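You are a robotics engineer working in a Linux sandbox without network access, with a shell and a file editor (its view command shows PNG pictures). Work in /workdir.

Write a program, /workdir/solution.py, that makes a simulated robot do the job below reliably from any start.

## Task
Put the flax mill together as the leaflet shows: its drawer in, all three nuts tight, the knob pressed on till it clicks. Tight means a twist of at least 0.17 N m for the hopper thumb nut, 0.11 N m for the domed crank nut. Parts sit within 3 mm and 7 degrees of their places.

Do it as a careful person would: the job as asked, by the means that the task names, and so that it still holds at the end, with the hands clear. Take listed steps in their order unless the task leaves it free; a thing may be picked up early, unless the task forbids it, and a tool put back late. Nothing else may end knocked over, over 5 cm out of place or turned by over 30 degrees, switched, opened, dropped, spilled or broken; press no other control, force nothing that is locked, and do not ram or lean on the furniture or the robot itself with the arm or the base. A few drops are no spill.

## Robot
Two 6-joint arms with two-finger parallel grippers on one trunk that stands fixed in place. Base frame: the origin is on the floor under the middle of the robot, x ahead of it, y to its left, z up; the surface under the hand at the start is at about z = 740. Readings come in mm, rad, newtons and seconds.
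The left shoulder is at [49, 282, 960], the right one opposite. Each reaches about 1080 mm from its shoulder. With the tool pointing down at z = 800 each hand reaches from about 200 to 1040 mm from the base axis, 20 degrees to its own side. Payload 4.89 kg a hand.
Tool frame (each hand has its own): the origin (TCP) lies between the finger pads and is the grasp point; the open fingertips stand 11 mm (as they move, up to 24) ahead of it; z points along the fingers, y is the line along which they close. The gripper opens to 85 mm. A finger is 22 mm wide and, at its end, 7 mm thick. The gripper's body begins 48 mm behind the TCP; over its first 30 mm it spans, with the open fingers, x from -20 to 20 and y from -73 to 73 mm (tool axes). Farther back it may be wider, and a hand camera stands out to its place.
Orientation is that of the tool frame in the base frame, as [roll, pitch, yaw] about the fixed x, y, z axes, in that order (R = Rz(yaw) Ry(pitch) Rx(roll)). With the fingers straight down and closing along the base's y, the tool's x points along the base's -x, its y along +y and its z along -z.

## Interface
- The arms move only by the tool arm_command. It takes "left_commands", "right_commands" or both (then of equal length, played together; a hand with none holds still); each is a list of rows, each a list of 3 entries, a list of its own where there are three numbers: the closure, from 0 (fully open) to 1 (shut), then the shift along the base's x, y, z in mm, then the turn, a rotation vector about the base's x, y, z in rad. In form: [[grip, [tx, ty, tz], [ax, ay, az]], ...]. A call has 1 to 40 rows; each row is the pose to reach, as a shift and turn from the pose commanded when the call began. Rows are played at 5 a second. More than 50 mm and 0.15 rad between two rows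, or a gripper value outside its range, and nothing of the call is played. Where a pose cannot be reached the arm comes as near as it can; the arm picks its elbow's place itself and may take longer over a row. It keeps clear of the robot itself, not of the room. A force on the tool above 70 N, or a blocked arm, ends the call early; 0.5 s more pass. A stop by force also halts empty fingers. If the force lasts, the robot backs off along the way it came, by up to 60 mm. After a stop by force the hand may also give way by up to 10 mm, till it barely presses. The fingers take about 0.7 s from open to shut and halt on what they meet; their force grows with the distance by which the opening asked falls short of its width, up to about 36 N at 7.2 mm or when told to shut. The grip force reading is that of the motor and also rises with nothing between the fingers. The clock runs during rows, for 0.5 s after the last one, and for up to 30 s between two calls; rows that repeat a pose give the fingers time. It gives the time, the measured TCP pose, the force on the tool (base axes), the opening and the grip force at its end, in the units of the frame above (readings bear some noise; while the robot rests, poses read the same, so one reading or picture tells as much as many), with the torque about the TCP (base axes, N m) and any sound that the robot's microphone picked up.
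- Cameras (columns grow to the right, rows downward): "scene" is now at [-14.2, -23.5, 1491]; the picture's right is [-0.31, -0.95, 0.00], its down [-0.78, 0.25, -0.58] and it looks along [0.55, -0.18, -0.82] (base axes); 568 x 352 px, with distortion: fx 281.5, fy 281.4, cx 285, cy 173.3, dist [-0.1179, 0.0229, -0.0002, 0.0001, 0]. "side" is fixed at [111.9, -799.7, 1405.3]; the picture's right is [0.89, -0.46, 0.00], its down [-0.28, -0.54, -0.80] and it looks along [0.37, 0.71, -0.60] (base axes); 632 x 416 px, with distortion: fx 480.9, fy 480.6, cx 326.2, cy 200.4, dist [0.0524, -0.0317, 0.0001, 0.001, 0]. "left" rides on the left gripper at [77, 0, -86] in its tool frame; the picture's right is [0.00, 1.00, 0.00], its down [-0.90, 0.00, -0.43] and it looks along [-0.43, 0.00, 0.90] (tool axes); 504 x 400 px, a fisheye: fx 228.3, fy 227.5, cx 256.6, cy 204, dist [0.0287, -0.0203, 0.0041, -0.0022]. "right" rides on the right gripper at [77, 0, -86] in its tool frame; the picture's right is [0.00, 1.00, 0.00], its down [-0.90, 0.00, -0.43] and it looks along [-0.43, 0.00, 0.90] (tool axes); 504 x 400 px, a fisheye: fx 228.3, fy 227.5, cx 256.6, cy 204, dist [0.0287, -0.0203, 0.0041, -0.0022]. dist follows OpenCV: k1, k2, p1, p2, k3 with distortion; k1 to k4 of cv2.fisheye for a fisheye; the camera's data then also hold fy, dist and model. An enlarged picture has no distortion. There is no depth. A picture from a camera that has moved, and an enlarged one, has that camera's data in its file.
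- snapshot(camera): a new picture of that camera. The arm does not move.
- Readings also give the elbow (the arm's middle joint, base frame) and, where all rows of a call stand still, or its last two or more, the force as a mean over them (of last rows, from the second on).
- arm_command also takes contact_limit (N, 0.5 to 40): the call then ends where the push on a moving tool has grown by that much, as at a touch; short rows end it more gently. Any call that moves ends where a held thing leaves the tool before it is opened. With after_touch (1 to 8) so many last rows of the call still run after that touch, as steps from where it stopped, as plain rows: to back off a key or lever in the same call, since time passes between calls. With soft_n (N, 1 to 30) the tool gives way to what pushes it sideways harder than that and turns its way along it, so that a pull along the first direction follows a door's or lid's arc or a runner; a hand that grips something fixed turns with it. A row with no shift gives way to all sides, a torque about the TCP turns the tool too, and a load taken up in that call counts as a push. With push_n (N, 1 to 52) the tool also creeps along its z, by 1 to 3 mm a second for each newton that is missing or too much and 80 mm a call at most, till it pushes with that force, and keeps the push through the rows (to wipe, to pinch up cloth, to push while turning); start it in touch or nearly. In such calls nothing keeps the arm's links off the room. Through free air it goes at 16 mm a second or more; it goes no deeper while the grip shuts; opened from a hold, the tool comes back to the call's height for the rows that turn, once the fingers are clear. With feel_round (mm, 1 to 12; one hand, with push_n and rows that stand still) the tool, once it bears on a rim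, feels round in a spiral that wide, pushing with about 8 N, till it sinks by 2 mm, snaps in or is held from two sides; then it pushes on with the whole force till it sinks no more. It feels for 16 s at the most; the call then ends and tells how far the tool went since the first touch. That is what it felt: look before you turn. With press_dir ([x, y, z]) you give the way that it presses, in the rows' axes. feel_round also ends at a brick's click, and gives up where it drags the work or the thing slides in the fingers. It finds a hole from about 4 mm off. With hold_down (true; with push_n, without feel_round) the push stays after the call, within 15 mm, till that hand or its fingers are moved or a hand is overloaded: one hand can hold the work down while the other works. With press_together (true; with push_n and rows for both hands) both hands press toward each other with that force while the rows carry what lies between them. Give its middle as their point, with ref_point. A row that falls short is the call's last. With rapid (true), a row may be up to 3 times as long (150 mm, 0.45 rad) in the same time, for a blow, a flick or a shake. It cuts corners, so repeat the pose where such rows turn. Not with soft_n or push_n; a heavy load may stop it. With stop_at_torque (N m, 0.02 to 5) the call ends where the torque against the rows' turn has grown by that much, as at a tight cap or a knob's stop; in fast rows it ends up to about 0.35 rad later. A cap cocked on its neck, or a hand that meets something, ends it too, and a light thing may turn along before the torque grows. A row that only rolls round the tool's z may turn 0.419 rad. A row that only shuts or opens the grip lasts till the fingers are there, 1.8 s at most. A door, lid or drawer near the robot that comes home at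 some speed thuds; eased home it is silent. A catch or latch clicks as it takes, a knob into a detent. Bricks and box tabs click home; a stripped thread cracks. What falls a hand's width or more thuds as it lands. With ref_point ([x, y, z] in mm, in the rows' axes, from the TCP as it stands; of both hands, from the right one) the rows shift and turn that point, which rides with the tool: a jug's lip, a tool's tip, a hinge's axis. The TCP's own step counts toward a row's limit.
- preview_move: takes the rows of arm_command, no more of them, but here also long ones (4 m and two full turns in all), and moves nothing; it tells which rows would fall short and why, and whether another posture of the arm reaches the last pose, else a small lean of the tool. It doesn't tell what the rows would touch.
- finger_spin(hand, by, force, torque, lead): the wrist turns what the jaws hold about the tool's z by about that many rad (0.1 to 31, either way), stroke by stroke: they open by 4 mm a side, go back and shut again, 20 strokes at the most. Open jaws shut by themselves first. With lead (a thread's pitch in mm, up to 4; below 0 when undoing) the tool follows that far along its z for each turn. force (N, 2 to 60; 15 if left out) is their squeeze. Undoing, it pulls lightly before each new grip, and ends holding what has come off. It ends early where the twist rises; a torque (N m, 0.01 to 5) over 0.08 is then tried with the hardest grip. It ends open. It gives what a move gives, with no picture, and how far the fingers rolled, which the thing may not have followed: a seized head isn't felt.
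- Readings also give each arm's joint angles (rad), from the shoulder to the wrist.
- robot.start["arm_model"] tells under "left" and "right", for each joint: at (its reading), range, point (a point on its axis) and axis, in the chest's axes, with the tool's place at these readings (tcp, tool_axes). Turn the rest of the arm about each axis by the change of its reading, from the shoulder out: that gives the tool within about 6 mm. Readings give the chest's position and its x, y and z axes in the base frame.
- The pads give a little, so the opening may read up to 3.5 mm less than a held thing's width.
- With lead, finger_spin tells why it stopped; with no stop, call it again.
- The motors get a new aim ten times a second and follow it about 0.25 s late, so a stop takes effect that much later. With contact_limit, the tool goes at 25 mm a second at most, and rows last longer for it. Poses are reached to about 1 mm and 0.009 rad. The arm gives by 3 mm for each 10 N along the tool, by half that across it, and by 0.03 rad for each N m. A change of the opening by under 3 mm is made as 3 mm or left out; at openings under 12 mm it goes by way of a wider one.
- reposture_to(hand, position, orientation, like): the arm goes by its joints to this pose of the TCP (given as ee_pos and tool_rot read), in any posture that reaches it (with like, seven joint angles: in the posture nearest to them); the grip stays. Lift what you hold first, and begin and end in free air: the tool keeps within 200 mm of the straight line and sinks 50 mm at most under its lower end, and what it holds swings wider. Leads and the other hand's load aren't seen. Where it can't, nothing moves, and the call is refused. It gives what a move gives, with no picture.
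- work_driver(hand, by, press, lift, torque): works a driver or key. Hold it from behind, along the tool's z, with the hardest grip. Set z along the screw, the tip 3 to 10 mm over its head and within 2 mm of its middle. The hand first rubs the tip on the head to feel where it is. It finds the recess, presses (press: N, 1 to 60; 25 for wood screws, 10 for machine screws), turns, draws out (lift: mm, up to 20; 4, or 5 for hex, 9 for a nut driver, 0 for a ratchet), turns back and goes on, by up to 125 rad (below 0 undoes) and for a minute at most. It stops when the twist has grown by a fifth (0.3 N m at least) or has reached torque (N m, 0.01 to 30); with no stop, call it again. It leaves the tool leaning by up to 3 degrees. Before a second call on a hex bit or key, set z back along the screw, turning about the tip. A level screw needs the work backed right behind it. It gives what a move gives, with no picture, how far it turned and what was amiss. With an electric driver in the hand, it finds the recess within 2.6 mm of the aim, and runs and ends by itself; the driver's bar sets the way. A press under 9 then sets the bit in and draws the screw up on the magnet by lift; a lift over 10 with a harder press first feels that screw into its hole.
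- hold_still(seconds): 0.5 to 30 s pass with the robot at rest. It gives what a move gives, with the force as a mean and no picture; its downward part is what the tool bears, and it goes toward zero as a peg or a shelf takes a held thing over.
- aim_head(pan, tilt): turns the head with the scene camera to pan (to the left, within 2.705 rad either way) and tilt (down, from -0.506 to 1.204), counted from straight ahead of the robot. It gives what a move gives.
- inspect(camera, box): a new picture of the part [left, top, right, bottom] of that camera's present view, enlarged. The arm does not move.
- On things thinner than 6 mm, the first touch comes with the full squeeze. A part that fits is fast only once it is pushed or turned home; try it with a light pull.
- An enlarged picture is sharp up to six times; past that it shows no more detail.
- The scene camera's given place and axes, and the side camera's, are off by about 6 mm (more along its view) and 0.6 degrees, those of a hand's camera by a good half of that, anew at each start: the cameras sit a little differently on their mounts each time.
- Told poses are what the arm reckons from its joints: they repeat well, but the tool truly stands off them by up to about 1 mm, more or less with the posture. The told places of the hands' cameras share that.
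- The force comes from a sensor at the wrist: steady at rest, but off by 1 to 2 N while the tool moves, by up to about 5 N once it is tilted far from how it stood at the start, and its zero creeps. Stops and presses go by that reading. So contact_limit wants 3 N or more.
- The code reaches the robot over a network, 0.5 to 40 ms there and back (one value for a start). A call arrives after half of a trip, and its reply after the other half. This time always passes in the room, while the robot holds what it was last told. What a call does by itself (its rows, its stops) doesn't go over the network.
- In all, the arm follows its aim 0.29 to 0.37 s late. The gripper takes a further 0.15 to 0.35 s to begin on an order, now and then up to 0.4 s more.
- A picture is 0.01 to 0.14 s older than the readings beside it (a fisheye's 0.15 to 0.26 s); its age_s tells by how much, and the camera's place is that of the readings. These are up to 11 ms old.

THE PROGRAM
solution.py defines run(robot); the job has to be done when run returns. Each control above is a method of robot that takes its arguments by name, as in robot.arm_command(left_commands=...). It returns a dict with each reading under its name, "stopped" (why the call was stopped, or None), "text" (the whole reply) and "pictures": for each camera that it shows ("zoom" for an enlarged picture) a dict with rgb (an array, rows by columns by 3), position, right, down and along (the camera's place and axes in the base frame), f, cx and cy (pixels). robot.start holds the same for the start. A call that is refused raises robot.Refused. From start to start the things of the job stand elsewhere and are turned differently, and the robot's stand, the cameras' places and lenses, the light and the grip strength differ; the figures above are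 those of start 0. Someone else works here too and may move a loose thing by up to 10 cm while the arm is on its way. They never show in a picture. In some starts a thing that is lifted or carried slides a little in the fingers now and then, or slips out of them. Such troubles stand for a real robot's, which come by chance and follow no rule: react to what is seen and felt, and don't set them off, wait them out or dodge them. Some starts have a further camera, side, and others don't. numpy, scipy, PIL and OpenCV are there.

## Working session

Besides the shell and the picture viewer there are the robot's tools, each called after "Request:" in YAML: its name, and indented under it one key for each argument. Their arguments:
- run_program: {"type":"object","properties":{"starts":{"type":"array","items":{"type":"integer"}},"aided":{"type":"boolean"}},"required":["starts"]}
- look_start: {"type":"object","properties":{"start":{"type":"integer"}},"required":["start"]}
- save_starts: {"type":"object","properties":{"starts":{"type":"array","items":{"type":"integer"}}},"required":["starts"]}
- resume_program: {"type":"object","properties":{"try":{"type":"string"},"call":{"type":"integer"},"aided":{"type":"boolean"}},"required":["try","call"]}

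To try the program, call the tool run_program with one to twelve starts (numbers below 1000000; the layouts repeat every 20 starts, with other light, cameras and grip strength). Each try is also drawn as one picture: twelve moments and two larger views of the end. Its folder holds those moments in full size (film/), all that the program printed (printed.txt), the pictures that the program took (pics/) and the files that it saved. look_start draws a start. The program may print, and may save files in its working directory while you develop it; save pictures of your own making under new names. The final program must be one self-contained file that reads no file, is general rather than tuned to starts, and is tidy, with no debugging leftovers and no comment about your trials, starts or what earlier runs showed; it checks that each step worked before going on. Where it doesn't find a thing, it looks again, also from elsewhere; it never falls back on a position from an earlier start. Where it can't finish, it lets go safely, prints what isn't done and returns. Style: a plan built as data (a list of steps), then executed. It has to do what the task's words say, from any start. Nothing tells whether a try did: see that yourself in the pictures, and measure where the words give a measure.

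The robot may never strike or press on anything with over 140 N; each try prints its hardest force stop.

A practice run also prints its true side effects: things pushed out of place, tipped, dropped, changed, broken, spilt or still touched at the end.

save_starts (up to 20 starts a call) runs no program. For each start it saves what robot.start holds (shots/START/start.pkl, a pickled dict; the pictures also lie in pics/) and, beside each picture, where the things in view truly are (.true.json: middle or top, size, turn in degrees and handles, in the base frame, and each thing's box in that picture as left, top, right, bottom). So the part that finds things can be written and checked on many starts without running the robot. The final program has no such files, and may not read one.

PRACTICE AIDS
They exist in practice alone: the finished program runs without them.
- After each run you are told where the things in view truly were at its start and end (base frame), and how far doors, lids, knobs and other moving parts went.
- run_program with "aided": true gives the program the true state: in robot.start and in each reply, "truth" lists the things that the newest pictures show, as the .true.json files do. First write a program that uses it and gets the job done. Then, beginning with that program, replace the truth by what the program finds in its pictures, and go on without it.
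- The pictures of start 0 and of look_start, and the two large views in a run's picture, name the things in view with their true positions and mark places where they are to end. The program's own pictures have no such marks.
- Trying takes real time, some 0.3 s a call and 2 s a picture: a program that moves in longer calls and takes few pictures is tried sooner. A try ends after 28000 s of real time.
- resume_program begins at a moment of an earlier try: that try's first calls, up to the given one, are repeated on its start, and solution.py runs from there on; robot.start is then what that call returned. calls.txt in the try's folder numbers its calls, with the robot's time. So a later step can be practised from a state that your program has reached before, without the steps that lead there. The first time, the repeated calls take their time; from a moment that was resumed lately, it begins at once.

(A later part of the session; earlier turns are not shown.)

View /workdir/pics/g7.png

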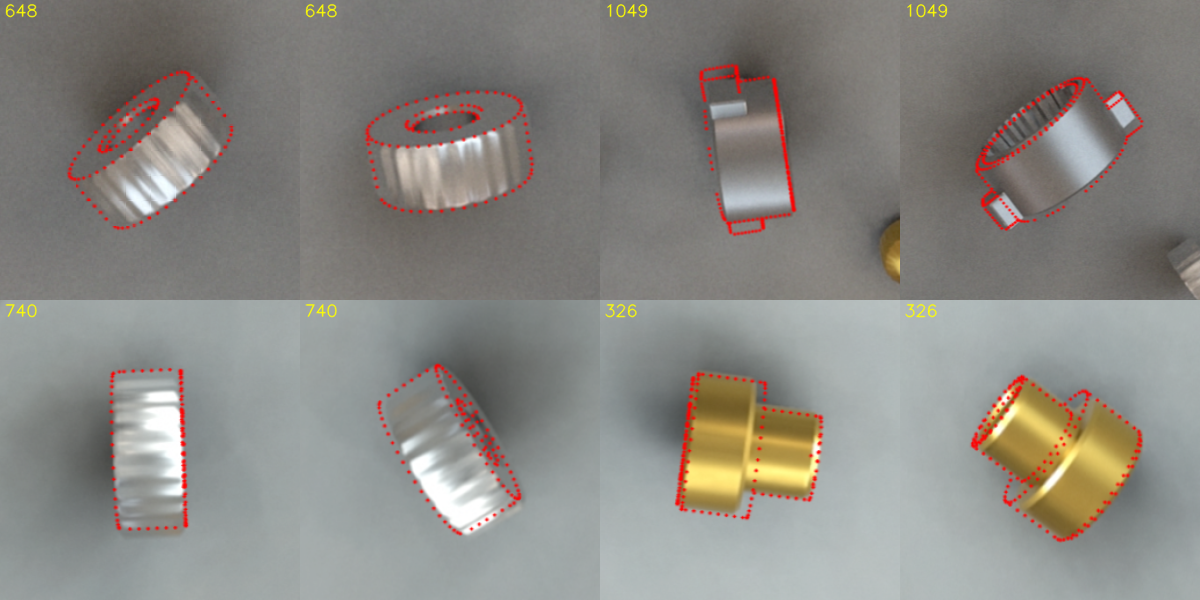

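```bash
cd /workdir; wc -l src/*.py; cat src/a_geometry.py src/b_parts.py
```

```text
  243 src/a_geometry.py
  223 src/b_parts.py
  310 src/c_vision.py
  190 src/d_hand.py
  510 src/e_bench.py
  561 src/f_job.py
 2037 total
"""Puts the flax mill together as its leaflet shows.

Every part has a model made of simple solids. The models are matched to the edges in the hand
cameras' pictures, and they also tell what a hand would touch. Lengths are in mm, angles in rad.
"""
from contextlib import suppress
from copy import copy
from dataclasses import dataclass
from functools import lru_cache, partial
from itertools import islice, product, takewhile

import cv2
import numpy as np
from numpy import pi
from numpy.linalg import inv, norm
from scipy.optimize import linear_sum_assignment
from scipy.spatial.transform import Rotation

TABLE = 740.0


# ---------------------------------------------------------------- poses

def pose(xyz=(0, 0, 0), yaw=0.0, rot=None):
    """A 4 x 4 pose from a place and either a turn about z or a rotation matrix."""
    out = np.eye(4)
    c, s = np.cos(yaw), np.sin(yaw)
    out[:3, :3] = [[c, -s, 0], [s, c, 0], [0, 0, 1]] if rot is None else rot
    out[:3, 3] = xyz
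    return out


def shift(x=0.0, y=0.0, z=0.0):
    return pose([x, y, z])


def turn(x=0.0, y=0.0, z=0.0):
    return pose(rot=Rotation.from_rotvec([x, y, z]).as_matrix())


def apply(frame, points):
    return np.asarray(points, float) @ frame[:3, :3].T + frame[:3, 3]


def carried(frame, rows):
    """Rows of a point and some directions, moved by a pose."""
    rows = rows @ frame[:3, :3].T
    rows[:, 0] += frame[:3, 3]
    return rows


def unit(v):
    return v / (norm(v, axis=-1, keepdims=True) + 1e-12)


def wrap(angle, period=2 * pi):
    return (angle + period / 2) % period - period / 2


def yaw_of(frame):
    return np.arctan2(-frame[0, 1], frame[1, 1])


def tilt_of(frame):
    return np.arccos(np.clip(frame[2, 2], -1, 1))


def turn_about(frame, angle, point=(0, 0, 0)):
    """A pose turned about the upright through one of its own points."""
    centre = shift(*apply(frame, point))
    return centre @ turn(z=angle) @ inv(centre) @ frame


def apart(a, b):
    """How far two poses lie from each other, seen from above."""
    return norm(a[:2, 3] - b[:2, 3])


DOWN = turn(y=pi)


# ---------------------------------------------------------------- solids

class Solid:
    """A piece of a shape. A hollow one is cut out of the pieces before it in its group.
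    Trust is how well its edges mark its place in a picture: rounded ones do so poorly."""

    def __init__(self, colour, frame, hollow, trust):
        self.colour, self.frame, self.back = colour, frame, inv(frame)
        self.hollow, self.trust, self.group = hollow, trust, 0

    def placed(self, frame, group):
        other = copy(self)
        other.frame, other.back, other.group = frame @ self.frame, inv(frame @ self.frame), group
        return other

    def outline(self, eye):
        return np.zeros((0, 2, 3))


class Lathe(Solid):
    """A solid of revolution, given by its (radius, height) corners from the bottom up.

    A corner with a third entry is smooth: it shows only where it is the outline."""

    def __init__(self, colour, corners, frame=np.eye(4), hollow=False, trust=1.0):
        super().__init__(colour, frame, hollow, trust)
        self.r, self.z = np.array([c[:2] for c in corners], float).T
        self.sharp = [len(c) == 2 for c in corners]

    def gap(self, points):
        x, y, z = np.moveaxis(apply(self.back, points), -1, 0)
        ends = np.maximum(self.z[0] - z, z - self.z[-1])
        return np.maximum(np.hypot(x, y) - np.interp(z, self.z, self.r), ends)

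    def edges(self):
        """Rows of point, tangent and the normals of the two faces there, and which are sharp."""
        dr, dz = np.diff(np.r_[0, self.r, 0]), np.diff(np.r_[self.z[0], self.z, self.z[-1]])
        rows, sharp = [], []
        for k, (r, z) in enumerate(zip(self.r, self.z)):
            a = np.linspace(0, 2 * pi, 4 * int(3.5 + r * 0.6), endpoint=False) + 0.03
            c, s, one = np.cos(a), np.sin(a), np.ones(len(a))
            faces = [np.c_[dz[j] * c, dz[j] * s, -dr[j] * one] for j in (k, k + 1)]
            rows.append(np.stack([np.c_[r * c, r * s, z * one], np.c_[-s, c, 0 * one]] + faces, 1))
            sharp += [self.sharp[k]] * len(a)
        return np.vstack(rows), np.array(sharp)

    def outline(self, eye):
        """Rows of point and tangent where the sides turn away from an eye."""
        e = apply(self.back, eye)
        away, bearing = max(np.hypot(e[0], e[1]), 1e-6), np.arctan2(e[1], e[0])
        rows = [super().outline(eye)]
        for r0, z0, dr, dz in zip(self.r, self.z, np.diff(self.r), np.diff(self.z)):
            c = (dz * r0 - dr * (z0 - e[2])) / (max(dz, 1e-6) * away)
            if abs(c) < 1 and dz > 1.5 and not self.hollow:
                n = int(np.hypot(dr, dz) * away / norm(e) / 1.5) + 1
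                t = (np.arange(n)[:, None] + 0.5) / n
                for a in (bearing + np.arccos(c), bearing - np.arccos(c)):
                    side = np.array([dr * np.cos(a), dr * np.sin(a), dz])
                    foot = np.array([r0 * np.cos(a), r0 * np.sin(a), z0])
                    rows.append(np.stack([foot + t * side, 0 * t + unit(side)], 1))
        return np.vstack(rows)


class Block(Solid):
    """A box, given by its spans along x, y and z."""

    def __init__(self, colour, x, y, z, frame=np.eye(4), hollow=False, trust=1.0):
        super().__init__(colour, frame, hollow, trust)
        self.low, self.high = np.array([x, y, z], float).T

    def gap(self, points):
        p = apply(self.back, points)
        out = np.maximum(self.low - p, p - self.high)
        return np.maximum(np.maximum(out[..., 0], out[..., 1]), out[..., 2])

    def edges(self):
        rows, size, axis = [], self.high - self.low, np.eye(3)
        for k, a, b in product(range(3), (0, 1), (0, 1)):
            n = int(np.sqrt(size[k] * 5)) + 1
            t = np.outer((np.arange(n) + 1) / (n + 1), axis[k]) + a * axis[k - 1] + b * axis[k - 2]
            directions = axis[k], axis[k - 1] * (a - 0.5), axis[k - 2] * (b - 0.5)
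            rows.append(np.stack([self.low + t * size] + [0 * t + d for d in directions], 1))
        rows = np.vstack(rows)
        return rows, np.ones(len(rows), bool)


class Shape:
    """Solids added to, or hollowed out of, each other. It looks the same after a turn by period."""

    def __init__(self, *solids, period=0.0):
        self.solids, self.period = solids, period
        edges = [s.edges() for s in solids]
        rows = np.vstack([carried(s.frame, e[0]) for s, e in zip(solids, edges)])
        sharp = np.concatenate([e[1] for e in edges])
        owner = np.repeat(np.arange(len(solids)), [len(e[1]) for e in edges])
        u = unit(np.cross(rows[:, 1], [0.31, 0.47, 0.83]))
        a = np.arange(16)[:, None, None] * pi / 8
        filled = self.contains(rows[:, 0] + 0.15 * (np.cos(a) * u + np.sin(a) * np.cross(rows[:, 1], u))).sum(0)
        real = (filled > 0) & (filled < 16) & (~sharp | (abs(filled - 8) > 1))
        self.rows, self.sharp, self.owner = rows[real], sharp[real], owner[real]
        self.trust = np.array([s.trust for s in solids])
        self.points = self.rows[:, 0]
        self.low, self.high = self.points.min(0), self.points.max(0)
        self.middle = (self.low + self.high) / 2
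        self.radius = norm((self.points - self.middle)[:, :2], axis=1).max()

    def contains(self, points):
        inside = {s.group: False for s in self.solids}
        for s in self.solids:
            within = s.gap(points) <= 0
            inside[s.group] = inside[s.group] & ~within if s.hollow else inside[s.group] | within
        return np.any(list(inside.values()), axis=0)

    def near(self, points, margin):
        """Which points lie within a margin of the box round the shape."""
        return np.all((points > self.low - margin) & (points < self.high + margin), axis=-1)

    def gap(self, points, enough):
        """How near the points come to the shape, its hollows filled; at most enough."""
        points = points[self.near(points, enough)]
        return min(s.gap(points).min(initial=enough) for s in self.solids if not s.hollow)

    def edges(self, eye):
        """Rows of point and tangent of what would be an edge to an eye, and each row's solid."""
        facing = np.einsum('nk,nfk->nf', eye - self.points, self.rows[:, 2:]) > 0
        shown = (self.sharp | (facing[:, 0] != facing[:, 1])) & (self.trust[self.owner] > 0)
        outlines = [carried(s.frame, s.outline(eye)) for s in self.solids]
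        owner = np.repeat(np.arange(len(outlines)), [len(o) for o in outlines])
        return np.vstack([self.rows[shown, :2]] + outlines), np.r_[self.owner[shown], owner]


def joined(bodies, period=2 * pi):
    """One shape out of (shape, pose) pairs."""
    return Shape(*[s.placed(frame, k) for k, (shape, frame) in enumerate(bodies) for s in shape.solids], period=period)


RAY = np.r_[0.9, 1.6, 2.5:12:1.5, 12:40:2.5, 40:260:4]


def visible(points, eye, bodies):
    """Which of the points an eye sees past the (shape, pose) pairs."""
    seen = np.ones(len(points), bool)
    for shape, frame in bodies:
        back = inv(frame)
        local = apply(back, points[seen])
        probes = local[:, None] + RAY[:, None] * unit(apply(back, eye) - local)[:, None]
        hit = shape.near(probes, 1.0)
        if hit.any():
            hit[hit] = shape.contains(probes[hit])
            seen[seen] = ~hit.any(1)
    return seen


def clearance(movers, bodies, enough=15.0):
    """The least gap between two lists of (shape, pose) pairs; at most enough."""
    least = enough
    for (a, frame_a), (b, frame_b) in product(movers, bodies):
        size = (norm(a.high - a.low) + norm(b.high - b.low)) / 2
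        if norm(apply(frame_a, a.middle) - apply(frame_b, b.middle)) < size + least:
            least = b.gap(apply(inv(frame_b) @ frame_a, a.points), least)
            least = a.gap(apply(inv(frame_a) @ frame_b, b.points), least)
    return least


# ---------------------------------------------------------------- the things on the table

def bore(colour, radius, chamfer, top):
    """A hole right through a part, with a chamfer at both ends."""
    wide = radius + chamfer
    return Lathe(colour, [(wide, -1, 0), (wide, 0.02), (radius, chamfer), (radius, top - chamfer), (wide, top),
                          (wide, top + 1, 0)], hollow=True)


def socket(colour, radius, depth):
    """A blind hole in a part's underside."""
    return Lathe(colour, [(radius, -1, 0), (radius, 0.32), (radius, depth, 0)], hollow=True)


def stud(x):
    return Lathe('steel', [(2.9, 79, 0), (2.9, 98, 0), (2, 99)], shift(x))


STUDS = (-66, 66)
CRANK_ARM = 72.0
BODY = (Block('wood', (-82, 82), (-52, 52), (0, 77.5), trust=0.1),
        Block('wood', (-79.5, 79.5), (-49.5, 49.5), (70, 80), trust=0),
        Lathe('wood', [(22.6, 68, 0), (22.6, 78.9, 0), (23.7, 80), (23.7, 81, 0)], hollow=True),
        Block('wood', (-6.05, 6.05), (-28.3, 28.3), (68, 80), hollow=True),
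        *[Lathe('wood', [(3.33, 60, 0), (3.33, 68)], shift(x, y), True) for x, y in product((-9.45, 9.45), repeat=2)],
        Lathe('steel', [(4, 67, 0), (4, 75.6, 0), (2.63, 77)]),
        *map(stud, STUDS))

RING_WALL = (Lathe('steel', [(20.9, 0.3), (21.9, 1, 0), (21.9, 21, 0), (20.9, 22)]),
             Lathe('steel', [(15, -1, 0), (15, 0.32), (18.3, 22), (18.3, 23, 0)], hollow=True))
RING_LUGS = [Block('steel', (-4.5, 4.5), (20, 27.3), (0.5, 11.2), turn(z=yaw)) for yaw in (0, pi)]

SHAPES = {
    'leaflet': Shape(
        Block('paper', (0, 2), (-210, 210), (0, 305), turn(y=0.514)),
        Block('paper', (-2, 0), (-210, 210), (0, 269), shift(193) @ turn(y=-0.16)), period=2 * pi),
    'body': Shape(*BODY, period=pi),
    'drawer': Shape(
        Block('wood', (-28, 28), (0, 92), (0.3, 36)),
        Block('wood', (-23.9, 23.9), (4.4, 87), (4, 36), hollow=True),
        Block('brown', (-33.7, 33.7), (-9, 0), (0.3, 42.5), trust=0.2),
        Lathe('brass', [(4.5, 8, 0), (4.5, 18, 0), (8.8, 18.01), (8.8, 25.6), (6, 28, 0)],
              shift(z=21) @ turn(x=pi / 2)), period=2 * pi),
    'hopper': Shape(
        Lathe('green', [(29, 0.3, 0), (29, 51, 0), (28, 52, 0)]),
        Block('green', (-78, 78), (-12.8, 12.8), (0.3, 5.1)),
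        Lathe('green', [(22.8, -1, 0), (22.8, 0.32), (22.8, 10, 0), (26.5, 16, 0), (26.5, 52), (26.5, 53, 0)], hollow=True),
        Block('green', (-2, 2), (-27, 27), (44, 50.8)),
        Lathe('green', [(11.5, 40, 0), (11.5, 51.3), (10.8, 52, 0)]),
        Lathe('green', [(7.4, 39, 0), (7.4, 51.2), (8.2, 52), (8.2, 53, 0)], hollow=True),
        *[Lathe('green', [(3.75, -1, 0), (3.75, 5.1)], shift(x), True) for x in STUDS], period=pi),
    'cover': Shape(Lathe('wood', [(27.8, 0), (29, 1.2), (29, 7.8), (27.8, 9)]), bore('wood', 11.6, 1.25, 9)),
    'crank': Shape(
        Lathe('green', [(11.5, 0.3, 0), (11.5, 8.5, 0)]),
        Lathe('green', [(9.7, 0.3, 0), (9.7, 8.5, 0)], shift(CRANK_ARM)),
        Block('green', (0, CRANK_ARM), (-7.3, 0), (0.3, 8.5), turn(z=0.02)),
        Block('green', (0, CRANK_ARM), (0, 7.3), (0.3, 8.5), turn(z=-0.02)),
        Block('green', (-3.83, 3.83), (-3.83, 3.83), (0, 8.5), hollow=True),
        Lathe('steel', [(3.45, 7.5, 0), (3.45, 24, 0), (2.4, 25)], shift(CRANK_ARM)), period=2 * pi),
    'ring': Shape(*RING_WALL, *RING_LUGS, period=pi),
    'spindle': Shape(
        Lathe('steel', [(13.9, 0.3), (13.9, 2, 0), (7.75, 22, 0), (5, 22.01, 0), (5, 84)]),
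        socket('steel', 4.8, 10),
        Block('steel', (-3.3, 3.3), (-3.3, 3.3), (81, 93)),
        Lathe('steel', [(3, 92, 0), (3, 103, 0), (2.05, 104)]), period=pi / 2),
    'knob': Shape(
        Lathe('brown', [(9.9, 0.3), (9.9, 3.8, 0), (7.7, 7.9, 0), (10.5, 13, 0), (13.8, 17.2, 0),
                        (13.8, 26, 0), (11.1, 30.7, 0), (5.5, 32.6, 0)]),
        socket('brown', 4.8, 16)),
    'collar': Shape(Lathe('steel', [(12.7, 0), (12.9, 1, 0), (12.9, 10, 0), (12.7, 11)]), bore('steel', 5.42, 0.84, 11)),
    'thumb nut': Shape(
        Lathe('brass', [(6.2, 0), (7, 0.8), (7, 5), (11, 5.01), (11, 13, 0), (10.65, 14)]),
        bore('brass', 3.3, 0.8, 14)),
    'bush': Shape(
        Lathe('brass', [(6.75, 0), (6.75, 9.6), (10.9, 9.61), (10.9, 20.24), (10.14, 21)]),
        bore('brass', 5.32, 0.8, 21)),
    'domed nut': Shape(
        Lathe('brass', [(7.3, 0.3), (7.3, 3), (11.5, 3.01), (11.6, 4, 0), (11.6, 12.6, 0), (8, 16.5, 0), (3, 18, 0)]),
        socket('brass', 3.3, 10)),
}
SLOT = Shape(Block('wood', (-29.2, 29.2), (-52.3, -52), (12, 50)))
LANE = Shape(Block('', (-36, 36), (-177, -53), (10, 60)),
             Block('', (-52, 52), (-148, -60), (20, 60)),
             Block('', (-72, 72), (-156, -60), (58, 140)))
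BRASS = ('thumb nut', 'bush', 'domed nut')


def fingertip(opening):
    """How far the fingertips stand ahead of the TCP."""
    return np.sqrt(57.15 ** 2 - (opening / 2 - 5.5) ** 2) - 32.75


@lru_cache(None)
def fingers(opening):
    """The fingers in the tool frame, at an opening in whole mm."""
    y, z = opening / 2, fingertip(opening)
    spans = [((-11, 11), (y, y + 7.5), (z - 14, z)),
             ((-12, 12), (y, y + 15), (z - 38, z - 14)),
             ((-19, 19), (y + 2, y + 33), (z - 62, z - 36)),
             ((-20, 20), (20, max(67, y + 33)), (-85, z - 62))]
    return Shape(*[Block('', *span, side) for span in spans for side in (turn(), turn(z=pi))])


WRIST = Shape(Block('', (-20, 20), (-45, 45), (-100, -48)),
              Block('', (-54, 66), (-38, 38), (-170, -100)),
              Block('', (66, 101), (-22, 22), (-115, -80)),
              Lathe('', [(60, -330), (60, -170)]))
FOREARM = Shape(Lathe('', [(55, -55), (55, 190)], turn(x=pi / 2)),
                Lathe('', [(55, 0), (55, 200)], turn(y=-pi / 2)))
LENS = shift(77, 0, -86) @ turn(z=pi / 2) @ turn(x=-0.445)


@dataclass(frozen=True)
class Grip:
    """How a part is held from above: the fingertips' height on it, its width there, the ways in
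    which the fingers may close (0 is along its y) and the point between them."""
    tips: float
    width: float
    yaws: tuple = tuple(np.arange(24) * pi / 12)
    at: tuple = (0, 0)

    def tools(self):
        return [pose([*self.at, self.tips + fingertip(self.width)], yaw) @ DOWN for yaw in self.yaws]


GRIPS = {
    'body': Grip(70, 32.3, (0, pi), (0, 35.9)),
    'drawer': Grip(10, 56, (-pi / 2, pi / 2), (0, 14)),
    'ring': Grip(13.5, 42.3),
    'spindle': Grip(85.5, 6.6, tuple(np.arange(4) * pi / 2)),
    'hopper': Grip(34, 56, (0, pi)),
    'thumb nut': Grip(4.5, 22.4),
    'bush': Grip(11.5, 22),
    'cover': Grip(1.8, 57.7),
    'collar': Grip(2, 26.2),
    'crank': Grip(1.5, 13.6, (0, pi), (26, 0)),
    'domed nut': Grip(3, 23.6),
    'knob': Grip(14, 27.6),
}

# Where a part can be held however it lies: a point, the width there and the lines to close along.
ALONG_X, ALONG_Y, ALONG_Z = [np.array([axis, -axis]) for axis in np.eye(3)]
AROUND = np.array([turn(z=k * pi / 8)[:3, 1] for k in range(16)])
PINCHES = {
    'drawer': [((0, 40, 20), 56, ALONG_X), ((0, 16, 18), 56, ALONG_X),
               ((24, 45, 18), 36, ALONG_Z), ((-24, 45, 18), 36, ALONG_Z)],
    'ring': [((0, 0, 12), 43.8, AROUND), ((0, 0, 18), 43.8, AROUND)],
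    'spindle': [((0, 0, 38), 10, AROUND), ((0, 0, 76), 10, AROUND)],
    'hopper': [((0, 0, 30), 58, AROUND)],
    'thumb nut': [((0, 0, 7.5), 22.4, AROUND)],
    'bush': [((0, 0, 15), 22, AROUND)],
    'cover': [((0, 0, 4.5), 58, AROUND)],
    'collar': [((0, 0, 5.5), 26.2, AROUND)],
    'crank': [((36, 0, 4.5), 13, ALONG_Y), ((CRANK_ARM, 0, 21), 6.9, ALONG_X)],
    'domed nut': [((0, 0, 8), 23.6, AROUND)],
    'knob': [((0, 0, 21.5), 27.6, AROUND)],
}

# The turns, about x and y, in which a fallen part may come to rest.
ON_SIDE, ON_HEAD = (0, pi / 2), (0, pi)
TUMBLES = {
    'drawer': [ON_SIDE, (0, -pi / 2), (-pi / 2, 0), (pi + 0.07, 0)],
    'ring': [ON_SIDE, ON_HEAD],
    'spindle': [(0, 1.68)],
    'hopper': [(pi / 2, 0), ON_HEAD],
    'thumb nut': [(0, 0.79), ON_SIDE, ON_HEAD],
    'bush': [(0, 1.21), ON_SIDE, ON_HEAD],
    'cover': [ON_SIDE],
    'collar': [ON_SIDE],
    'crank': [*[(roll, 0) for roll in (0.7, -0.7, pi / 2, -pi / 2, 1.95, -1.95)], (0, pi + 0.2)],
    'domed nut': [ON_SIDE, (0, 2.6), ON_HEAD],
    'knob': [(0, 1.33), ON_SIDE, (0, 2.37), ON_HEAD],
}


@lru_cache(None)
def postures(kind):
    """The ways in which a part may lie, upright first: the shape so laid, and the part's pose in it."""
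    shape = SHAPES[kind]
    ways = [(shape, np.eye(4))]
    for tumble in TUMBLES[kind]:
        laid = turn(*tumble) @ shift(*-shape.middle)
        laid = shift(z=0.3 - apply(laid, shape.points)[:, 2].min()) @ laid
        ways.append((joined([(shape, laid)], shape.period if tumble == ON_HEAD else 2 * pi), laid))
    return ways


@dataclass(eq=False)
class Thing:
    """A part or the leaflet. Its frame is None while it is not found; a fallen one may lie any way up."""
    kind: str
    frame: np.ndarray = None
    fitted: bool = False
    fallen: bool = False

    @property
    def shape(self):
        return SHAPES[self.kind]

    @property
    def middle(self):
        return apply(self.frame, self.shape.middle)

    @property
    def top(self):
        return apply(self.frame, self.shape.points)[:, 2].max()

    @property
    def upright(self):
        return tilt_of(self.frame) < 0.1

    @property
    def postures(self):
        return postures(self.kind) if self.fallen else [(self.shape, np.eye(4))]

    def settle(self):
        """Notes that the thing has come to rest on the table."""
        if self.upright:
            self.frame = pose(self.frame[:3, 3], yaw_of(self.frame))
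        foot = apply(self.frame, self.shape.points)[:, 2].min() - self.shape.low[2] * self.upright
        self.frame = shift(z=TABLE - foot) @ self.frame
```

```bash
cd /workdir; cat src/c_vision.py
```

```text
# ---------------------------------------------------------------- seeing

# A colour is a region of (log red/green, log green/blue), counted from the table's: a line
# between two ends, and how far from that line it may stray.
COLOURS = {
    'wood': ((0.15, 0.19), (0.26, 0.38), 0.05),
    'brass': ((0.15, 0.5), (0.3, 1.0), 0.1),
    'brown': ((0.2, 0.06), (0.42, 0.22), 0.05),
    'green': ((-0.12, 0.03), (-0.3, 0.11), 0.04),
    'steel': ((-0.02, -0.03), (0.03, 0.03), 0.05),
    'paper': ((0.0, 0.0), (0.07, 0.13), 0.06),
}
DIRECTIONS = 12


def chroma(colours):
    return -np.diff(colours, axis=-1)


def likeness(hues, colour):
    """From 0 to 1, how like a named colour the hues are."""
    a, b, stray = map(np.float32, COLOURS[colour])
    along = np.clip((hues - a) @ (b - a) / ((b - a) @ (b - a)), 0, 1)
    return np.exp(-0.5 * ((hues - a - along[..., None] * (b - a)) ** 2).sum(-1) / stray ** 2)


class Camera:
    """What is learnt of a hand's camera: how it truly sits on its mount, and its colour cast."""

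    def __init__(self):
        self.mount, self.cast = np.eye(4), np.zeros(2, np.float32)


class View:
    """Enlarged pictures that a hand's camera took from one place, with what stood in its way."""

    def __init__(self, camera, pictures, hiders):
        first = pictures[0]
        axes = Rotation.from_matrix(np.stack([first['right'], first['down'], first['along']], 1))
        self.camera, self.pictures, self.hiders = camera, pictures, hiders
        self.told = pose(first['position'], rot=axes.as_matrix())

    @property
    def frame(self):
        return self.told @ self.camera.mount

    @property
    def eye(self):
        return self.frame[:3, 3]

    def grain(self, point):
        """The size of a pixel at a point."""
        return max(apply(inv(self.frame), point)[2], 1.0) / np.median([p['f'] for p in self.pictures])

    def colours(self, points, step):
        """The log colours at a 2-D array of points about step apart, and which are in the pictures."""
        local = apply(inv(self.frame), points).astype(np.float32)
        rays = local[..., :2] / np.maximum(local[..., 2:], 1.0)
        total, weights = np.zeros(points.shape, np.float32), np.full(points.shape[:2], 1e-6, np.float32)
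        for picture in self.pictures:
            size = np.float32(picture['rgb'].shape[1::-1])
            pixels = rays * np.float32(picture['f']) + np.float32([picture['cx'], picture['cy']])
            weight = np.clip(np.minimum(pixels, size - 1 - pixels).min(-1), 0, None) ** 2
            if weight.any():
                blur = max(1.0, round(step * picture['f'] / max(np.median(local[..., 2]), 1.0)) / 2)
                logs = cv2.GaussianBlur(np.log(picture['rgb'].astype(np.float32) + 12), (0, 0), blur)
                seen = cv2.remap(logs, pixels, None, cv2.INTER_CUBIC, borderMode=cv2.BORDER_REPLICATE)
                total += seen * weight[..., None]
                weights += weight
        return total / weights[..., None], weights > 0.01

    def flattened(self, points, height):
        """Where points seem to lie on a level plane."""
        eye = self.eye
        return eye[:2] + (points[..., :2] - eye[:2]) * (eye[2] - height) / np.maximum(eye[2] - points[..., 2:], 20)

    def edges(self, shape, frame, others):
        """The points, tangents and solids of a shape's edges that nothing hides."""
        rows, owner = shape.edges(apply(inv(frame), self.eye))
        rows = carried(frame, rows)
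        seen = visible(rows[:, 0], self.eye, [(shape, frame), *others, *self.hiders])
        return rows[seen, 0], rows[seen, 1], owner[seen]


class Chart:
    """A view drawn on a level plane, as from straight above: rows run along x, columns along y."""

    def __init__(self, view, low, high, height, step):
        self.view, self.low, self.height, self.step = view, np.array(low, float), height, step
        x, y = np.meshgrid(*[np.arange(a, b + step, step) for a, b in zip(low, high)], indexing='ij')
        self.places = np.stack([x, y, 0 * x + height], -1)
        colours, covered = view.colours(self.places, step)
        self.known = cv2.erode(covered.astype(np.uint8), np.ones((7, 7))) > 0
        self.hues = chroma(colours) - view.camera.cast
        colours = cv2.GaussianBlur(colours, (0, 0), 0.7)
        dx, dy = cv2.Sobel(colours, -1, 0, 1) / 8, cv2.Sobel(colours, -1, 1, 0) / 8
        self.xx, self.xy, self.yy = [(a * b).sum(2) * self.known for a, b in ((dx, dx), (dx, dy), (dy, dy))]
        self.slope = np.sqrt(self.xx + self.yy)

    def cells(self, points):
        return np.round((self.view.flattened(points, self.height) - self.low) / self.step).astype(np.int32)

    def covered_by(self, bodies):
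        """The cells in which (shape, pose) pairs show."""
        mask = np.zeros(self.known.shape, np.uint8)
        for shape, frame in bodies:
            for k in set(shape.owner):
                corners = self.cells(apply(frame, shape.points[shape.owner == k]))[:, ::-1]
                cv2.fillConvexPoly(mask, cv2.convexHull(corners), 1)
        return cv2.dilate(mask, np.ones((2 * max(2, round(4 / self.step)) + 1,) * 2)) > 0

    def evidence(self, colours):
        """For each colour and direction, how clearly each cell shows such an edge of that colour."""
        a = np.arange(DIRECTIONS, dtype=np.float32)[:, None, None] * np.float32(pi / DIRECTIONS)
        across = np.sqrt(abs(self.xx * np.cos(a) ** 2 + self.xy * np.sin(2 * a) + self.yy * np.sin(a) ** 2))
        sharp = np.maximum(across - np.roll(across, DIRECTIONS // 2, 0), 0)
        sharp /= cv2.dilate(self.slope, np.ones((5, 5))) + 0.025
        span = np.ones((2 * max(2, int(1.2 / self.step)) + 1,) * 2)
        return np.stack([sharp * (0.15 + 0.85 * cv2.dilate(likeness(self.hues, c), span)) for c in colours])


def scan(views, shape, frames, reach, step, others=(), taken=()):
    """The best score, from 0 to 1, and pose among the frames shifted level by up to reach.

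    The others may hide the shape; what the taken ones cover in a picture is no evidence."""
    n = int(np.ceil(reach / step))
    shifts = np.arange(-n, n + 1) * step
    colours = sorted({s.colour for s in shape.solids})
    colour_of = np.array([colours.index(s.colour) for s in shape.solids])
    totals = np.zeros((len(frames), len(shifts), len(shifts)), np.float32)
    counts = np.zeros_like(totals)
    height = apply(frames[0], shape.middle)[2]
    most = 0
    for view in views:
        edges = [view.edges(shape, frame, others) for frame in frames]
        points = np.vstack([e[0] for e in edges])
        if not len(points):
            continue
        corners = np.array([[-1, -1, 0], [1, 1, 0]])[:, None] * (n + 6) * step
        flat = view.flattened(points + corners, height)
        chart = Chart(view, flat[0].min(0), flat[1].max(0), height, step)
        usable = chart.known & ~chart.covered_by([*taken, *view.hiders] if taken else [])
        if not usable.any():
            continue
        evidence = chart.evidence(colours) * usable
        most = max(most, len(points) / len(frames))
        for total, count, (points, tangents, owner) in zip(totals, counts, edges):
            run = view.flattened(points + 0.1 * tangents, height) - view.flattened(points, height)
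            way = np.round(np.arctan2(run[:, 0], -run[:, 1]) * DIRECTIONS / pi).astype(int) % DIRECTIONS
            cells = chart.cells(points[:, None] + np.outer(shifts, [1, 1, 0]))
            rows, columns = cells[:, :, None, 0], cells[:, None, :, 1]
            total += evidence[colour_of[owner, None, None], way[:, None, None], rows, columns].sum(0)
            count += usable[rows, columns].sum(0)
    scores = totals / (np.maximum((counts + counts.mean(0)) / 2, 0.6 * most) + 0.1 * most + 3)
    k, i, j = np.unravel_index(scores.argmax(), scores.shape)
    return float(scores[k, i, j]), shift(shifts[i], shifts[j]) @ frames[k]


def nearest_edges(view, points, normals, reach, step):
    """How far along its normal each point lies from an edge in the picture, and how sure that is."""
    t = np.arange(-np.ceil(reach / step) - 1.5, np.ceil(reach / step) + 1.6, 0.5) * step
    colours, covered = view.colours(points[:, None] + t[:, None] * normals[:, None], step)
    slope, t = norm(colours[:, 2:] - colours[:, :-2], axis=2), t[2:-2]
    before, here, after = slope[:, :-2], slope[:, 1:-1], slope[:, 2:]
    merit = (here > before) * (here >= after) * here / (here + 0.04) * np.exp(-1.4 * (t / reach) ** 2)
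    best = np.arange(len(points)), merit.argmax(1)
    a, b, c = before[best], here[best], after[best]
    offset = t[best[1]] + step * np.clip(0.25 * (a - c) / np.minimum(a - 2 * b + c, -1e-9), -0.5, 0.5)
    return offset, (merit[best] > 0) * covered.all(1) * np.clip((b - 0.008) / (b + 0.04), 0, 1)


def nudge(amounts):
    return shift(*amounts[:3]) @ turn(*amounts[3:])


def refine(views, shape, frame, play, reaches, others=(), pivot=None, mount_play=np.zeros(6)):
    """The pose near a frame at which a shape's edges lie best on those in the pictures.

    The plays tell how far the shape, and the camera on its mount, may shift along and turn about
    their axes; the shape's are those of the pivot, if given. The camera is corrected in place."""
    pivot = frame if pivot is None else pivot
    offside = inv(pivot) @ frame
    stiffness = np.diag(1 / (np.r_[play, mount_play] + 1e-6) ** 2)
    moved = np.zeros(12)
    for reach in reaches:
        rows = []
        for view in views:
            points, tangents, owner = view.edges(shape, frame, others)
            if len(points):
                grain = view.grain(points.mean(0))
                normals = unit(np.cross(tangents, points - view.eye))
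                offset, sure = nearest_edges(view, points, normals, max(reach, 2 * grain), grain)
                effects = []
                for origin, sign in ((pivot, 1), (view.frame, -1)):
                    n = sign * normals @ origin[:3, :3]
                    effects += [n, np.cross(apply(inv(origin), points), n)]
                spread = np.full(len(points), max(0.35 * reach, 0.8 * grain))
                rows.append(np.column_stack(effects + [offset, sure * shape.trust[owner], spread]))
        if not rows:
            break
        effect, (offset, sure, spread) = np.vstack(rows)[:, :12], np.vstack(rows)[:, 12:].T
        change = np.zeros(12)
        for _ in range(6):
            weighted = effect.T * sure / (1 + ((offset - effect @ change) / spread) ** 2) ** 2 / (3 * spread) ** 2
            change = np.linalg.solve(weighted @ effect + stiffness, weighted @ offset - stiffness @ moved)
        moved += change
        pivot = pivot @ nudge(change[:6])
        frame = pivot @ offside
        if np.any(mount_play):
            views[0].camera.mount = views[0].camera.mount @ nudge(change[6:])
    return frame


def match(views, shape, frame, reach, swing, others=(), taken=(), finest=None, pivot=None):
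    """The score and pose of a shape within a level reach of a frame, and a swing about its middle or a pivot."""
    grain = finest or max(0.25, 1.2 * min(v.grain(frame[:3, 3]) for v in views))
    step = max(grain, shape.radius / 35, reach / 45)
    swing = min(swing, shape.period / 2)
    while True:
        angle = min(1.6 * step / shape.radius, 0.15)
        n = int(swing / angle + 0.5)
        frames = [turn_about(frame, a * angle, pivot or shape.middle) for a in range(-n, n + 1)]
        score, frame = scan(views, shape, frames, reach, step, others, taken)
        if step <= grain and reach <= 4 * step:
            return score, frame
        reach, swing, step = 1.5 * step, min(swing, 1.2 * angle), max(step / 2.5, grain)


def best_of(found):
    """The best of some (score, pose) pairs."""
    return max(found, key=lambda pair: pair[0], default=(0, None))


def calibrate(views, shape, frame):
    """Corrects the mount of the views' camera on a shape that stands on the table; gives its pose."""
    camera, terms, seeming = views[0].camera, [], []
    low = min(views, key=lambda v: v.eye[2])
    rise = max(range(-12, 13, 4), key=lambda z: match([low], shape, shift(z=z) @ frame, 18, 0.05, finest=1.0)[0])
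    camera.mount = camera.mount @ shift(*-rise * low.frame[2, :3])
    for view in views:
        seeming.append(match([view], shape, frame, 18, 0.05, finest=1.0)[1])
        top = apply(frame, [0, 0, shape.high[2]]) - view.eye
        axes, level = view.frame[:3, :3], np.c_[np.eye(2), -top[:2] / top[2]]
        terms.append(np.c_[20 * np.eye(2), -4 * level @ axes, -0.008 * level @ np.cross(axes.T, top).T])
    terms, offsets = np.vstack(terms), np.concatenate([(f - frame)[:2, 3] for f in seeming])
    answer = np.linalg.solve(terms.T @ terms + np.eye(8), terms.T @ offsets)
    camera.mount = camera.mount @ nudge(np.r_[4 * answer[2:5], 0.008 * answer[5:]])
    frame = pose(frame[:3, 3] + np.r_[20 * answer[:2], 0], rot=seeming[0][:3, :3])
    return refine(views, shape, frame, (5, 5, 0, 0, 0, 0.05), (2.5, 2, 1.5, 1.5, 1, 1, 0.8, 0.6, 0.5, 0.4),
                  mount_play=(4, 4, 5, 0.01, 0.01, 0.01))


class Survey:
    """Views of the table from high up: where it is bare, and where a thing may lie."""

    LOW, HIGH, STEP = np.array([120.0, -720.0]), np.array([1000.0, 720.0]), 3.0

    def __init__(self, views):
        self.views = views
        self.charts = [Chart(v, self.LOW, self.HIGH, TABLE, self.STEP) for v in views]
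        for chart in self.charts:
            chart.known &= ~chart.covered_by(chart.view.hiders)
        plain = np.any([c.known & (likeness(c.hues, 'steel') > 0.8) & (c.slope < 0.03) for c in self.charts], axis=0)
        plain = cv2.morphologyEx(plain.astype(np.uint8), cv2.MORPH_OPEN, np.ones((5, 5)))
        _, labels, sizes, _ = cv2.connectedComponentsWithStats(plain, connectivity=4)
        self.bare = labels == 1 + np.argmax(np.r_[sizes[1:, cv2.CC_STAT_AREA], 0])
        top = np.zeros(plain.shape, np.uint8)
        if self.bare.any():
            cv2.fillConvexPoly(top, cv2.convexHull(cv2.findNonZero(self.bare.astype(np.uint8))), 1)
        self.inland = cv2.distanceTransform(np.pad(top, 1), cv2.DIST_L2, 5)[1:-1, 1:-1] * self.STEP

    def from_edge(self, points):
        """How far inside the table's edge points lie."""
        cells = np.round((points[..., :2] - self.LOW) / self.STEP).astype(int)
        cells = np.clip(cells, 0, np.array(self.inland.shape) - 1)
        return self.inland[cells[..., 0], cells[..., 1]]

    def spots(self, shape, taken, most):
        """The likeliest places of a shape's middle, going by its colour alone."""
        colour, found = shape.solids[0].colour, []
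        for chart in self.charts:
            cue = likeness(chart.hues, colour) * (chart.known & (self.inland > 6) & ~chart.covered_by(taken))
            if colour == 'steel':
                cue *= np.clip(chart.slope / 0.05 - 0.5, 0, 1)
            cue = cv2.GaussianBlur(cue.astype(np.float32), (0, 0), 0.55 * shape.radius / self.STEP)
            eye = chart.view.eye
            for i, j in np.argwhere((cue == cv2.dilate(cue, np.ones((5, 5)))) & (cue > 0.06)):
                found.append((cue[i, j], eye + (chart.places[i, j] - eye) * (1 - shape.middle[2] / (eye[2] - TABLE))))
        spots = []
        for _, place in sorted(found, key=lambda f: -f[0]):
            if all(norm(place - other) > 8 + 0.3 * shape.radius for other in spots):
                spots.append(place)
        return spots[:most]

    def nearest(self, place):
        """The views that look down on a place steeply enough, or else the steepest."""
        slant = [norm((v.eye - place)[:2]) / (v.eye - place)[2] for v in self.views]
        return [v for v, s in zip(self.views, slant) if s <= max(0.65, min(slant))]

    def test(self, thing, place, taken):
        """The score and pose of a thing with its middle near a place."""
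        found = []
        for shape, laid in thing.postures:
            reach, swing = 8 + 0.4 * max(shape.radius, shape.high[2] / 2), pi * (shape.radius > 40 or thing.fallen)
            frame = shift(*place[:2] - shape.middle[:2], TABLE)
            score, frame = match(self.nearest(place), shape, frame, reach, swing, taken=taken)
            found.append((score, frame @ laid))
        return best_of(found)
```

```bash
cd /workdir; cat src/d_hand.py
```

```text
# ---------------------------------------------------------------- a hand

class Trouble(Exception):
    """Something went wrong that another attempt may mend."""


def rotation_between(start, end):
    return Rotation.from_matrix(end[:3, :3] @ start[:3, :3].T).as_rotvec()


def between(start, end, share):
    rot = turn(*share * rotation_between(start, end)) @ start
    return pose(start[:3, 3] + share * (end - start)[:3, 3], rot=rot[:3, :3])


def closure_for(opening):
    return 1 - np.clip(opening, 0, 85) / 85


def gripper(tool, opening):
    """The (shape, pose) pairs of the fingers and the wrist."""
    return [(fingers(round(opening)), tool), (WRIST, tool)]


def lowest(bodies):
    return min(apply(frame, shape.points)[:, 2].min() for shape, frame in bodies)


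def wrist_point(tool):
    return apply(tool, [0, 0, -242])


class Hand:
    """One arm. Its tool is the pose that it reads, its aim the pose that it was last told.

    Its load's pose is kept in the tool's frame as the hold, and in the camera's as pictured."""

    ROW_SHIFT, ROW_TURN, ROW_ROLL, ROWS = 48.0, 0.145, 0.41, 40
    WRIST_RANGE, WRIST_OFFSET, WRIST_LINK, LOWER_ARM, UPPER_ARM = 2.95, 134.0, 100.0, 391.0, 423.0
    NEAREST, NEAREST_TO_OTHER, REACH = 268.0, 340.0, 860.0
    GIVE = 0.1  # mm for each newton, where the hand yields to a push from the side

    def __init__(self, robot, side):
        self.robot, self.side, self.sign = robot, side, 1 if side == 'left' else -1
        self.base = np.array(robot.start['arm_model'][side]['point'][0][:2], float)
        self.shoulder = np.r_[self.base, robot.start['chest position'][2]]
        self.lens = robot.start['pictures'][side]
        self.camera = Camera()
        self.load, self.hold, self.load_width, self.closure = None, None, 0.0, 0.0
        self.pictured, self.pictured_score, self.heard = None, 0.0, ''
        self.read(robot.start)
        self.aim = self.tool

    def read(self, reply):
        def reading(name):
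            return np.array(reply[f'{self.side}_{name}'], float)

        self.tool = pose(reading('ee_pos'), rot=Rotation.from_euler('xyz', reading('tool_rot')).as_matrix())
        self.opening, self.force, self.torque = float(reading('opening')), reading('ft_force'), reading('torque')
        self.stopped = reply['stopped']
        self.heard += str(reply.get('heard') or '')

    def strain(self, place):
        """How awkward it is to have the wrist over a place; over REACH if too far, or too near a shoulder."""
        own, other = norm(place[:2] - self.base), norm(place[:2] - self.base * [1, -1])
        return max(own, self.REACH + 6 * max(self.NEAREST - own, self.NEAREST_TO_OTHER - other))

    def heading(self, tool):
        """The bearing of the plane in which the arm stands for a pose."""
        x, y = wrist_point(tool)[:2] - self.base
        return np.arctan2(y, x) + self.sign * np.arcsin(min(self.WRIST_OFFSET / np.hypot(x, y), 1))

    def wrist(self, tool):
        """How far the last joint stands from the middle of its range, anticlockwise from above."""
        x, y, _ = np.cross(turn(z=self.heading(tool))[:3, 1], tool[:3, 2]) @ tool[:3, :3]
        return np.arctan2(y, x)

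    def can_turn_to(self, tool):
        return abs(self.wrist(tool)) < self.WRIST_RANGE

    def can_work_at(self, tool):
        return self.can_turn_to(tool) and self.strain(wrist_point(tool)) <= self.REACH

    def limbs(self, tool, opening):
        """The (shape, pose) pairs of the fingers, the wrist and the forearm for a tool pose."""
        plane = turn(z=self.heading(tool))
        link = self.WRIST_LINK * unit(np.cross(plane[:3, 1], tool[:3, 2]))
        joint = wrist_point(tool) + link + self.sign * self.WRIST_OFFSET * plane[:3, 1]
        ray, a, b = self.shoulder - joint, self.LOWER_ARM, self.UPPER_ARM
        bend = np.arccos(min((ray @ ray + a * a - b * b) / (2 * norm(ray) * a), 1))
        forearm = shift(*joint) @ plane @ turn(y=np.arcsin(unit(ray)[2]) + bend) @ turn(x=pi * (self.sign < 0))
        return gripper(tool, opening) + [(FOREARM, forearm)]

    def carrying(self, tool):
        return [(self.load.shape, tool @ self.hold)] if self.load else []

    def bodies(self, tool):
        return self.limbs(tool, self.opening) + self.carrying(tool)

    def hiders(self, tool, with_load=True):
        """What of the hand and its load stands in its camera's view."""
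        return gripper(tool, self.opening)[:1] + self.carrying(tool) * with_load

    def lifted(self, tool, height):
        """A pose raised, if need be, till all of the hand and its load is over a height."""
        return shift(z=max(0, height - lowest(self.bodies(tool)))) @ tool

    def way(self, start, end):
        """Poses a row apart along a straight line, the wrist turning within its range."""
        swing = self.wrist(end) - self.wrist(start) + wrap(self.heading(end) - self.heading(start))
        swing += wrap(yaw_of(end) - yaw_of(start) - swing)
        unswung = turn_about(end, -swing)
        angle = abs(swing) + norm(rotation_between(start, unswung))
        n = int(max(norm((end - start)[:3, 3]) / self.ROW_SHIFT, angle / self.ROW_TURN)) + 1
        return [turn_about(between(start, unswung, share), share * swing) for share in np.arange(1, n + 1) / n]

    def commands(self, rows):
        """Rows as the robot takes them, their turns running on past a half turn without a jump."""
        commands, last = [], np.zeros(3)
        for closure, tool in rows:
            short = rotation_between(self.aim, tool)
            last = min(short, short - 2 * pi * unit(short), key=lambda v: norm(v - last))
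            commands.append([float(closure), (tool - self.aim)[:3, 3].tolist(), last.tolist()])
        return {f'{self.side}_commands': commands}

    def reaches(self, *poses):
        """Whether the arm could go through the poses; it does not move."""
        ways = [self.way(start, end) for start, end in zip([self.aim, *poses], poses)]
        rows = [(self.closure, tool) for way in ways for tool in way[::-4][::-1]]
        return 'short' not in self.robot.preview_move(**self.commands(rows))['text']

    def play(self, rows, **options):
        """Plays (closure, pose) rows until they end or are stopped; tells whether they were stopped."""
        for k in range(0, len(rows), self.ROWS):
            batch = rows[k:k + self.ROWS]
            self.read(self.robot.arm_command(**self.commands(batch), **options))
            self.closure, goal = batch[-1]
            if self.stopped or 'push_n' in options:
                self.aim = self.tool
                break
            in_touch = norm(self.force) > 5
            astray = norm((goal - self.tool)[:3, 3]) > 4 + 0.3 * norm(self.force)
            self.aim = between(goal, self.tool, 1 if astray else 0 if in_touch else 0.3)
        if self.load:
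            self.load.frame = self.tool @ self.hold
        return bool(self.stopped)

    def is_at(self, tool):
        return norm((tool - self.tool)[:3, 3]) < 4 and norm(rotation_between(self.tool, tool)) < 0.05

    def move(self, *poses, opening=None, rest=0, **options):
        """Goes through the poses; tells whether a limit among the options stopped the hand."""
        if not self.reaches(*poses):
            raise Trouble(f'the way is out of the {self.side} arm\'s reach')
        path = []
        for start, end in zip([self.aim, *poses], poses):
            path += path[-1:] * 2 + self.way(start, end)
        closure = self.closure if opening is None else closure_for(opening)
        stopped = self.play([(closure, tool) for tool in path + path[-1:] * rest], **options)
        if not (options or stopped or self.is_at(poses[-1])):
            stopped = self.play([(closure, tool) for tool in self.way(self.aim, poses[-1])])
        if self.load and self.opening < self.load_width - 3:
            lost, self.load = self.load, None
            lost.frame, lost.fitted, lost.fallen = None, False, True
            raise Trouble(f'the {lost.kind} has left the fingers')
        if not options and (stopped or not self.is_at(poses[-1])):
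            raise Trouble(f'the {self.side} hand did not get there: {self.stopped or "out of reach"}')
        return stopped

    def rise(self, height, **options):
        return self.move(shift(z=height) @ self.aim, **options)

    def open(self, opening):
        self.load = None
        self.play([(closure_for(opening), self.aim)])

    def pictures(self, boxes, with_load=True):
        shots = [self.robot.inspect(camera=self.side, box=[int(b) for b in box])['pictures']['zoom'] for box in boxes]
        return View(self.camera, shots, self.hiders(self.tool, with_load))

    def look(self, centre, radius, with_load=True):
        """An enlarged view of what lies within a radius of a point."""
        x, y, z = apply(inv(self.tool @ LENS @ self.camera.mount), centre)
        f, size = self.lens['f'], np.array(self.lens['rgb'].shape[1::-1])
        half = np.clip(f * np.arctan(radius / norm([x, y, z])), 42, 150)
        pixel = f * np.arctan2(np.hypot(x, y), z) * unit(np.array([x, y])) + [self.lens['cx'], self.lens['cy']]
        pixel = np.clip(pixel, half, size - half)
        return self.pictures([np.r_[pixel - half, pixel + half]], with_load)
```

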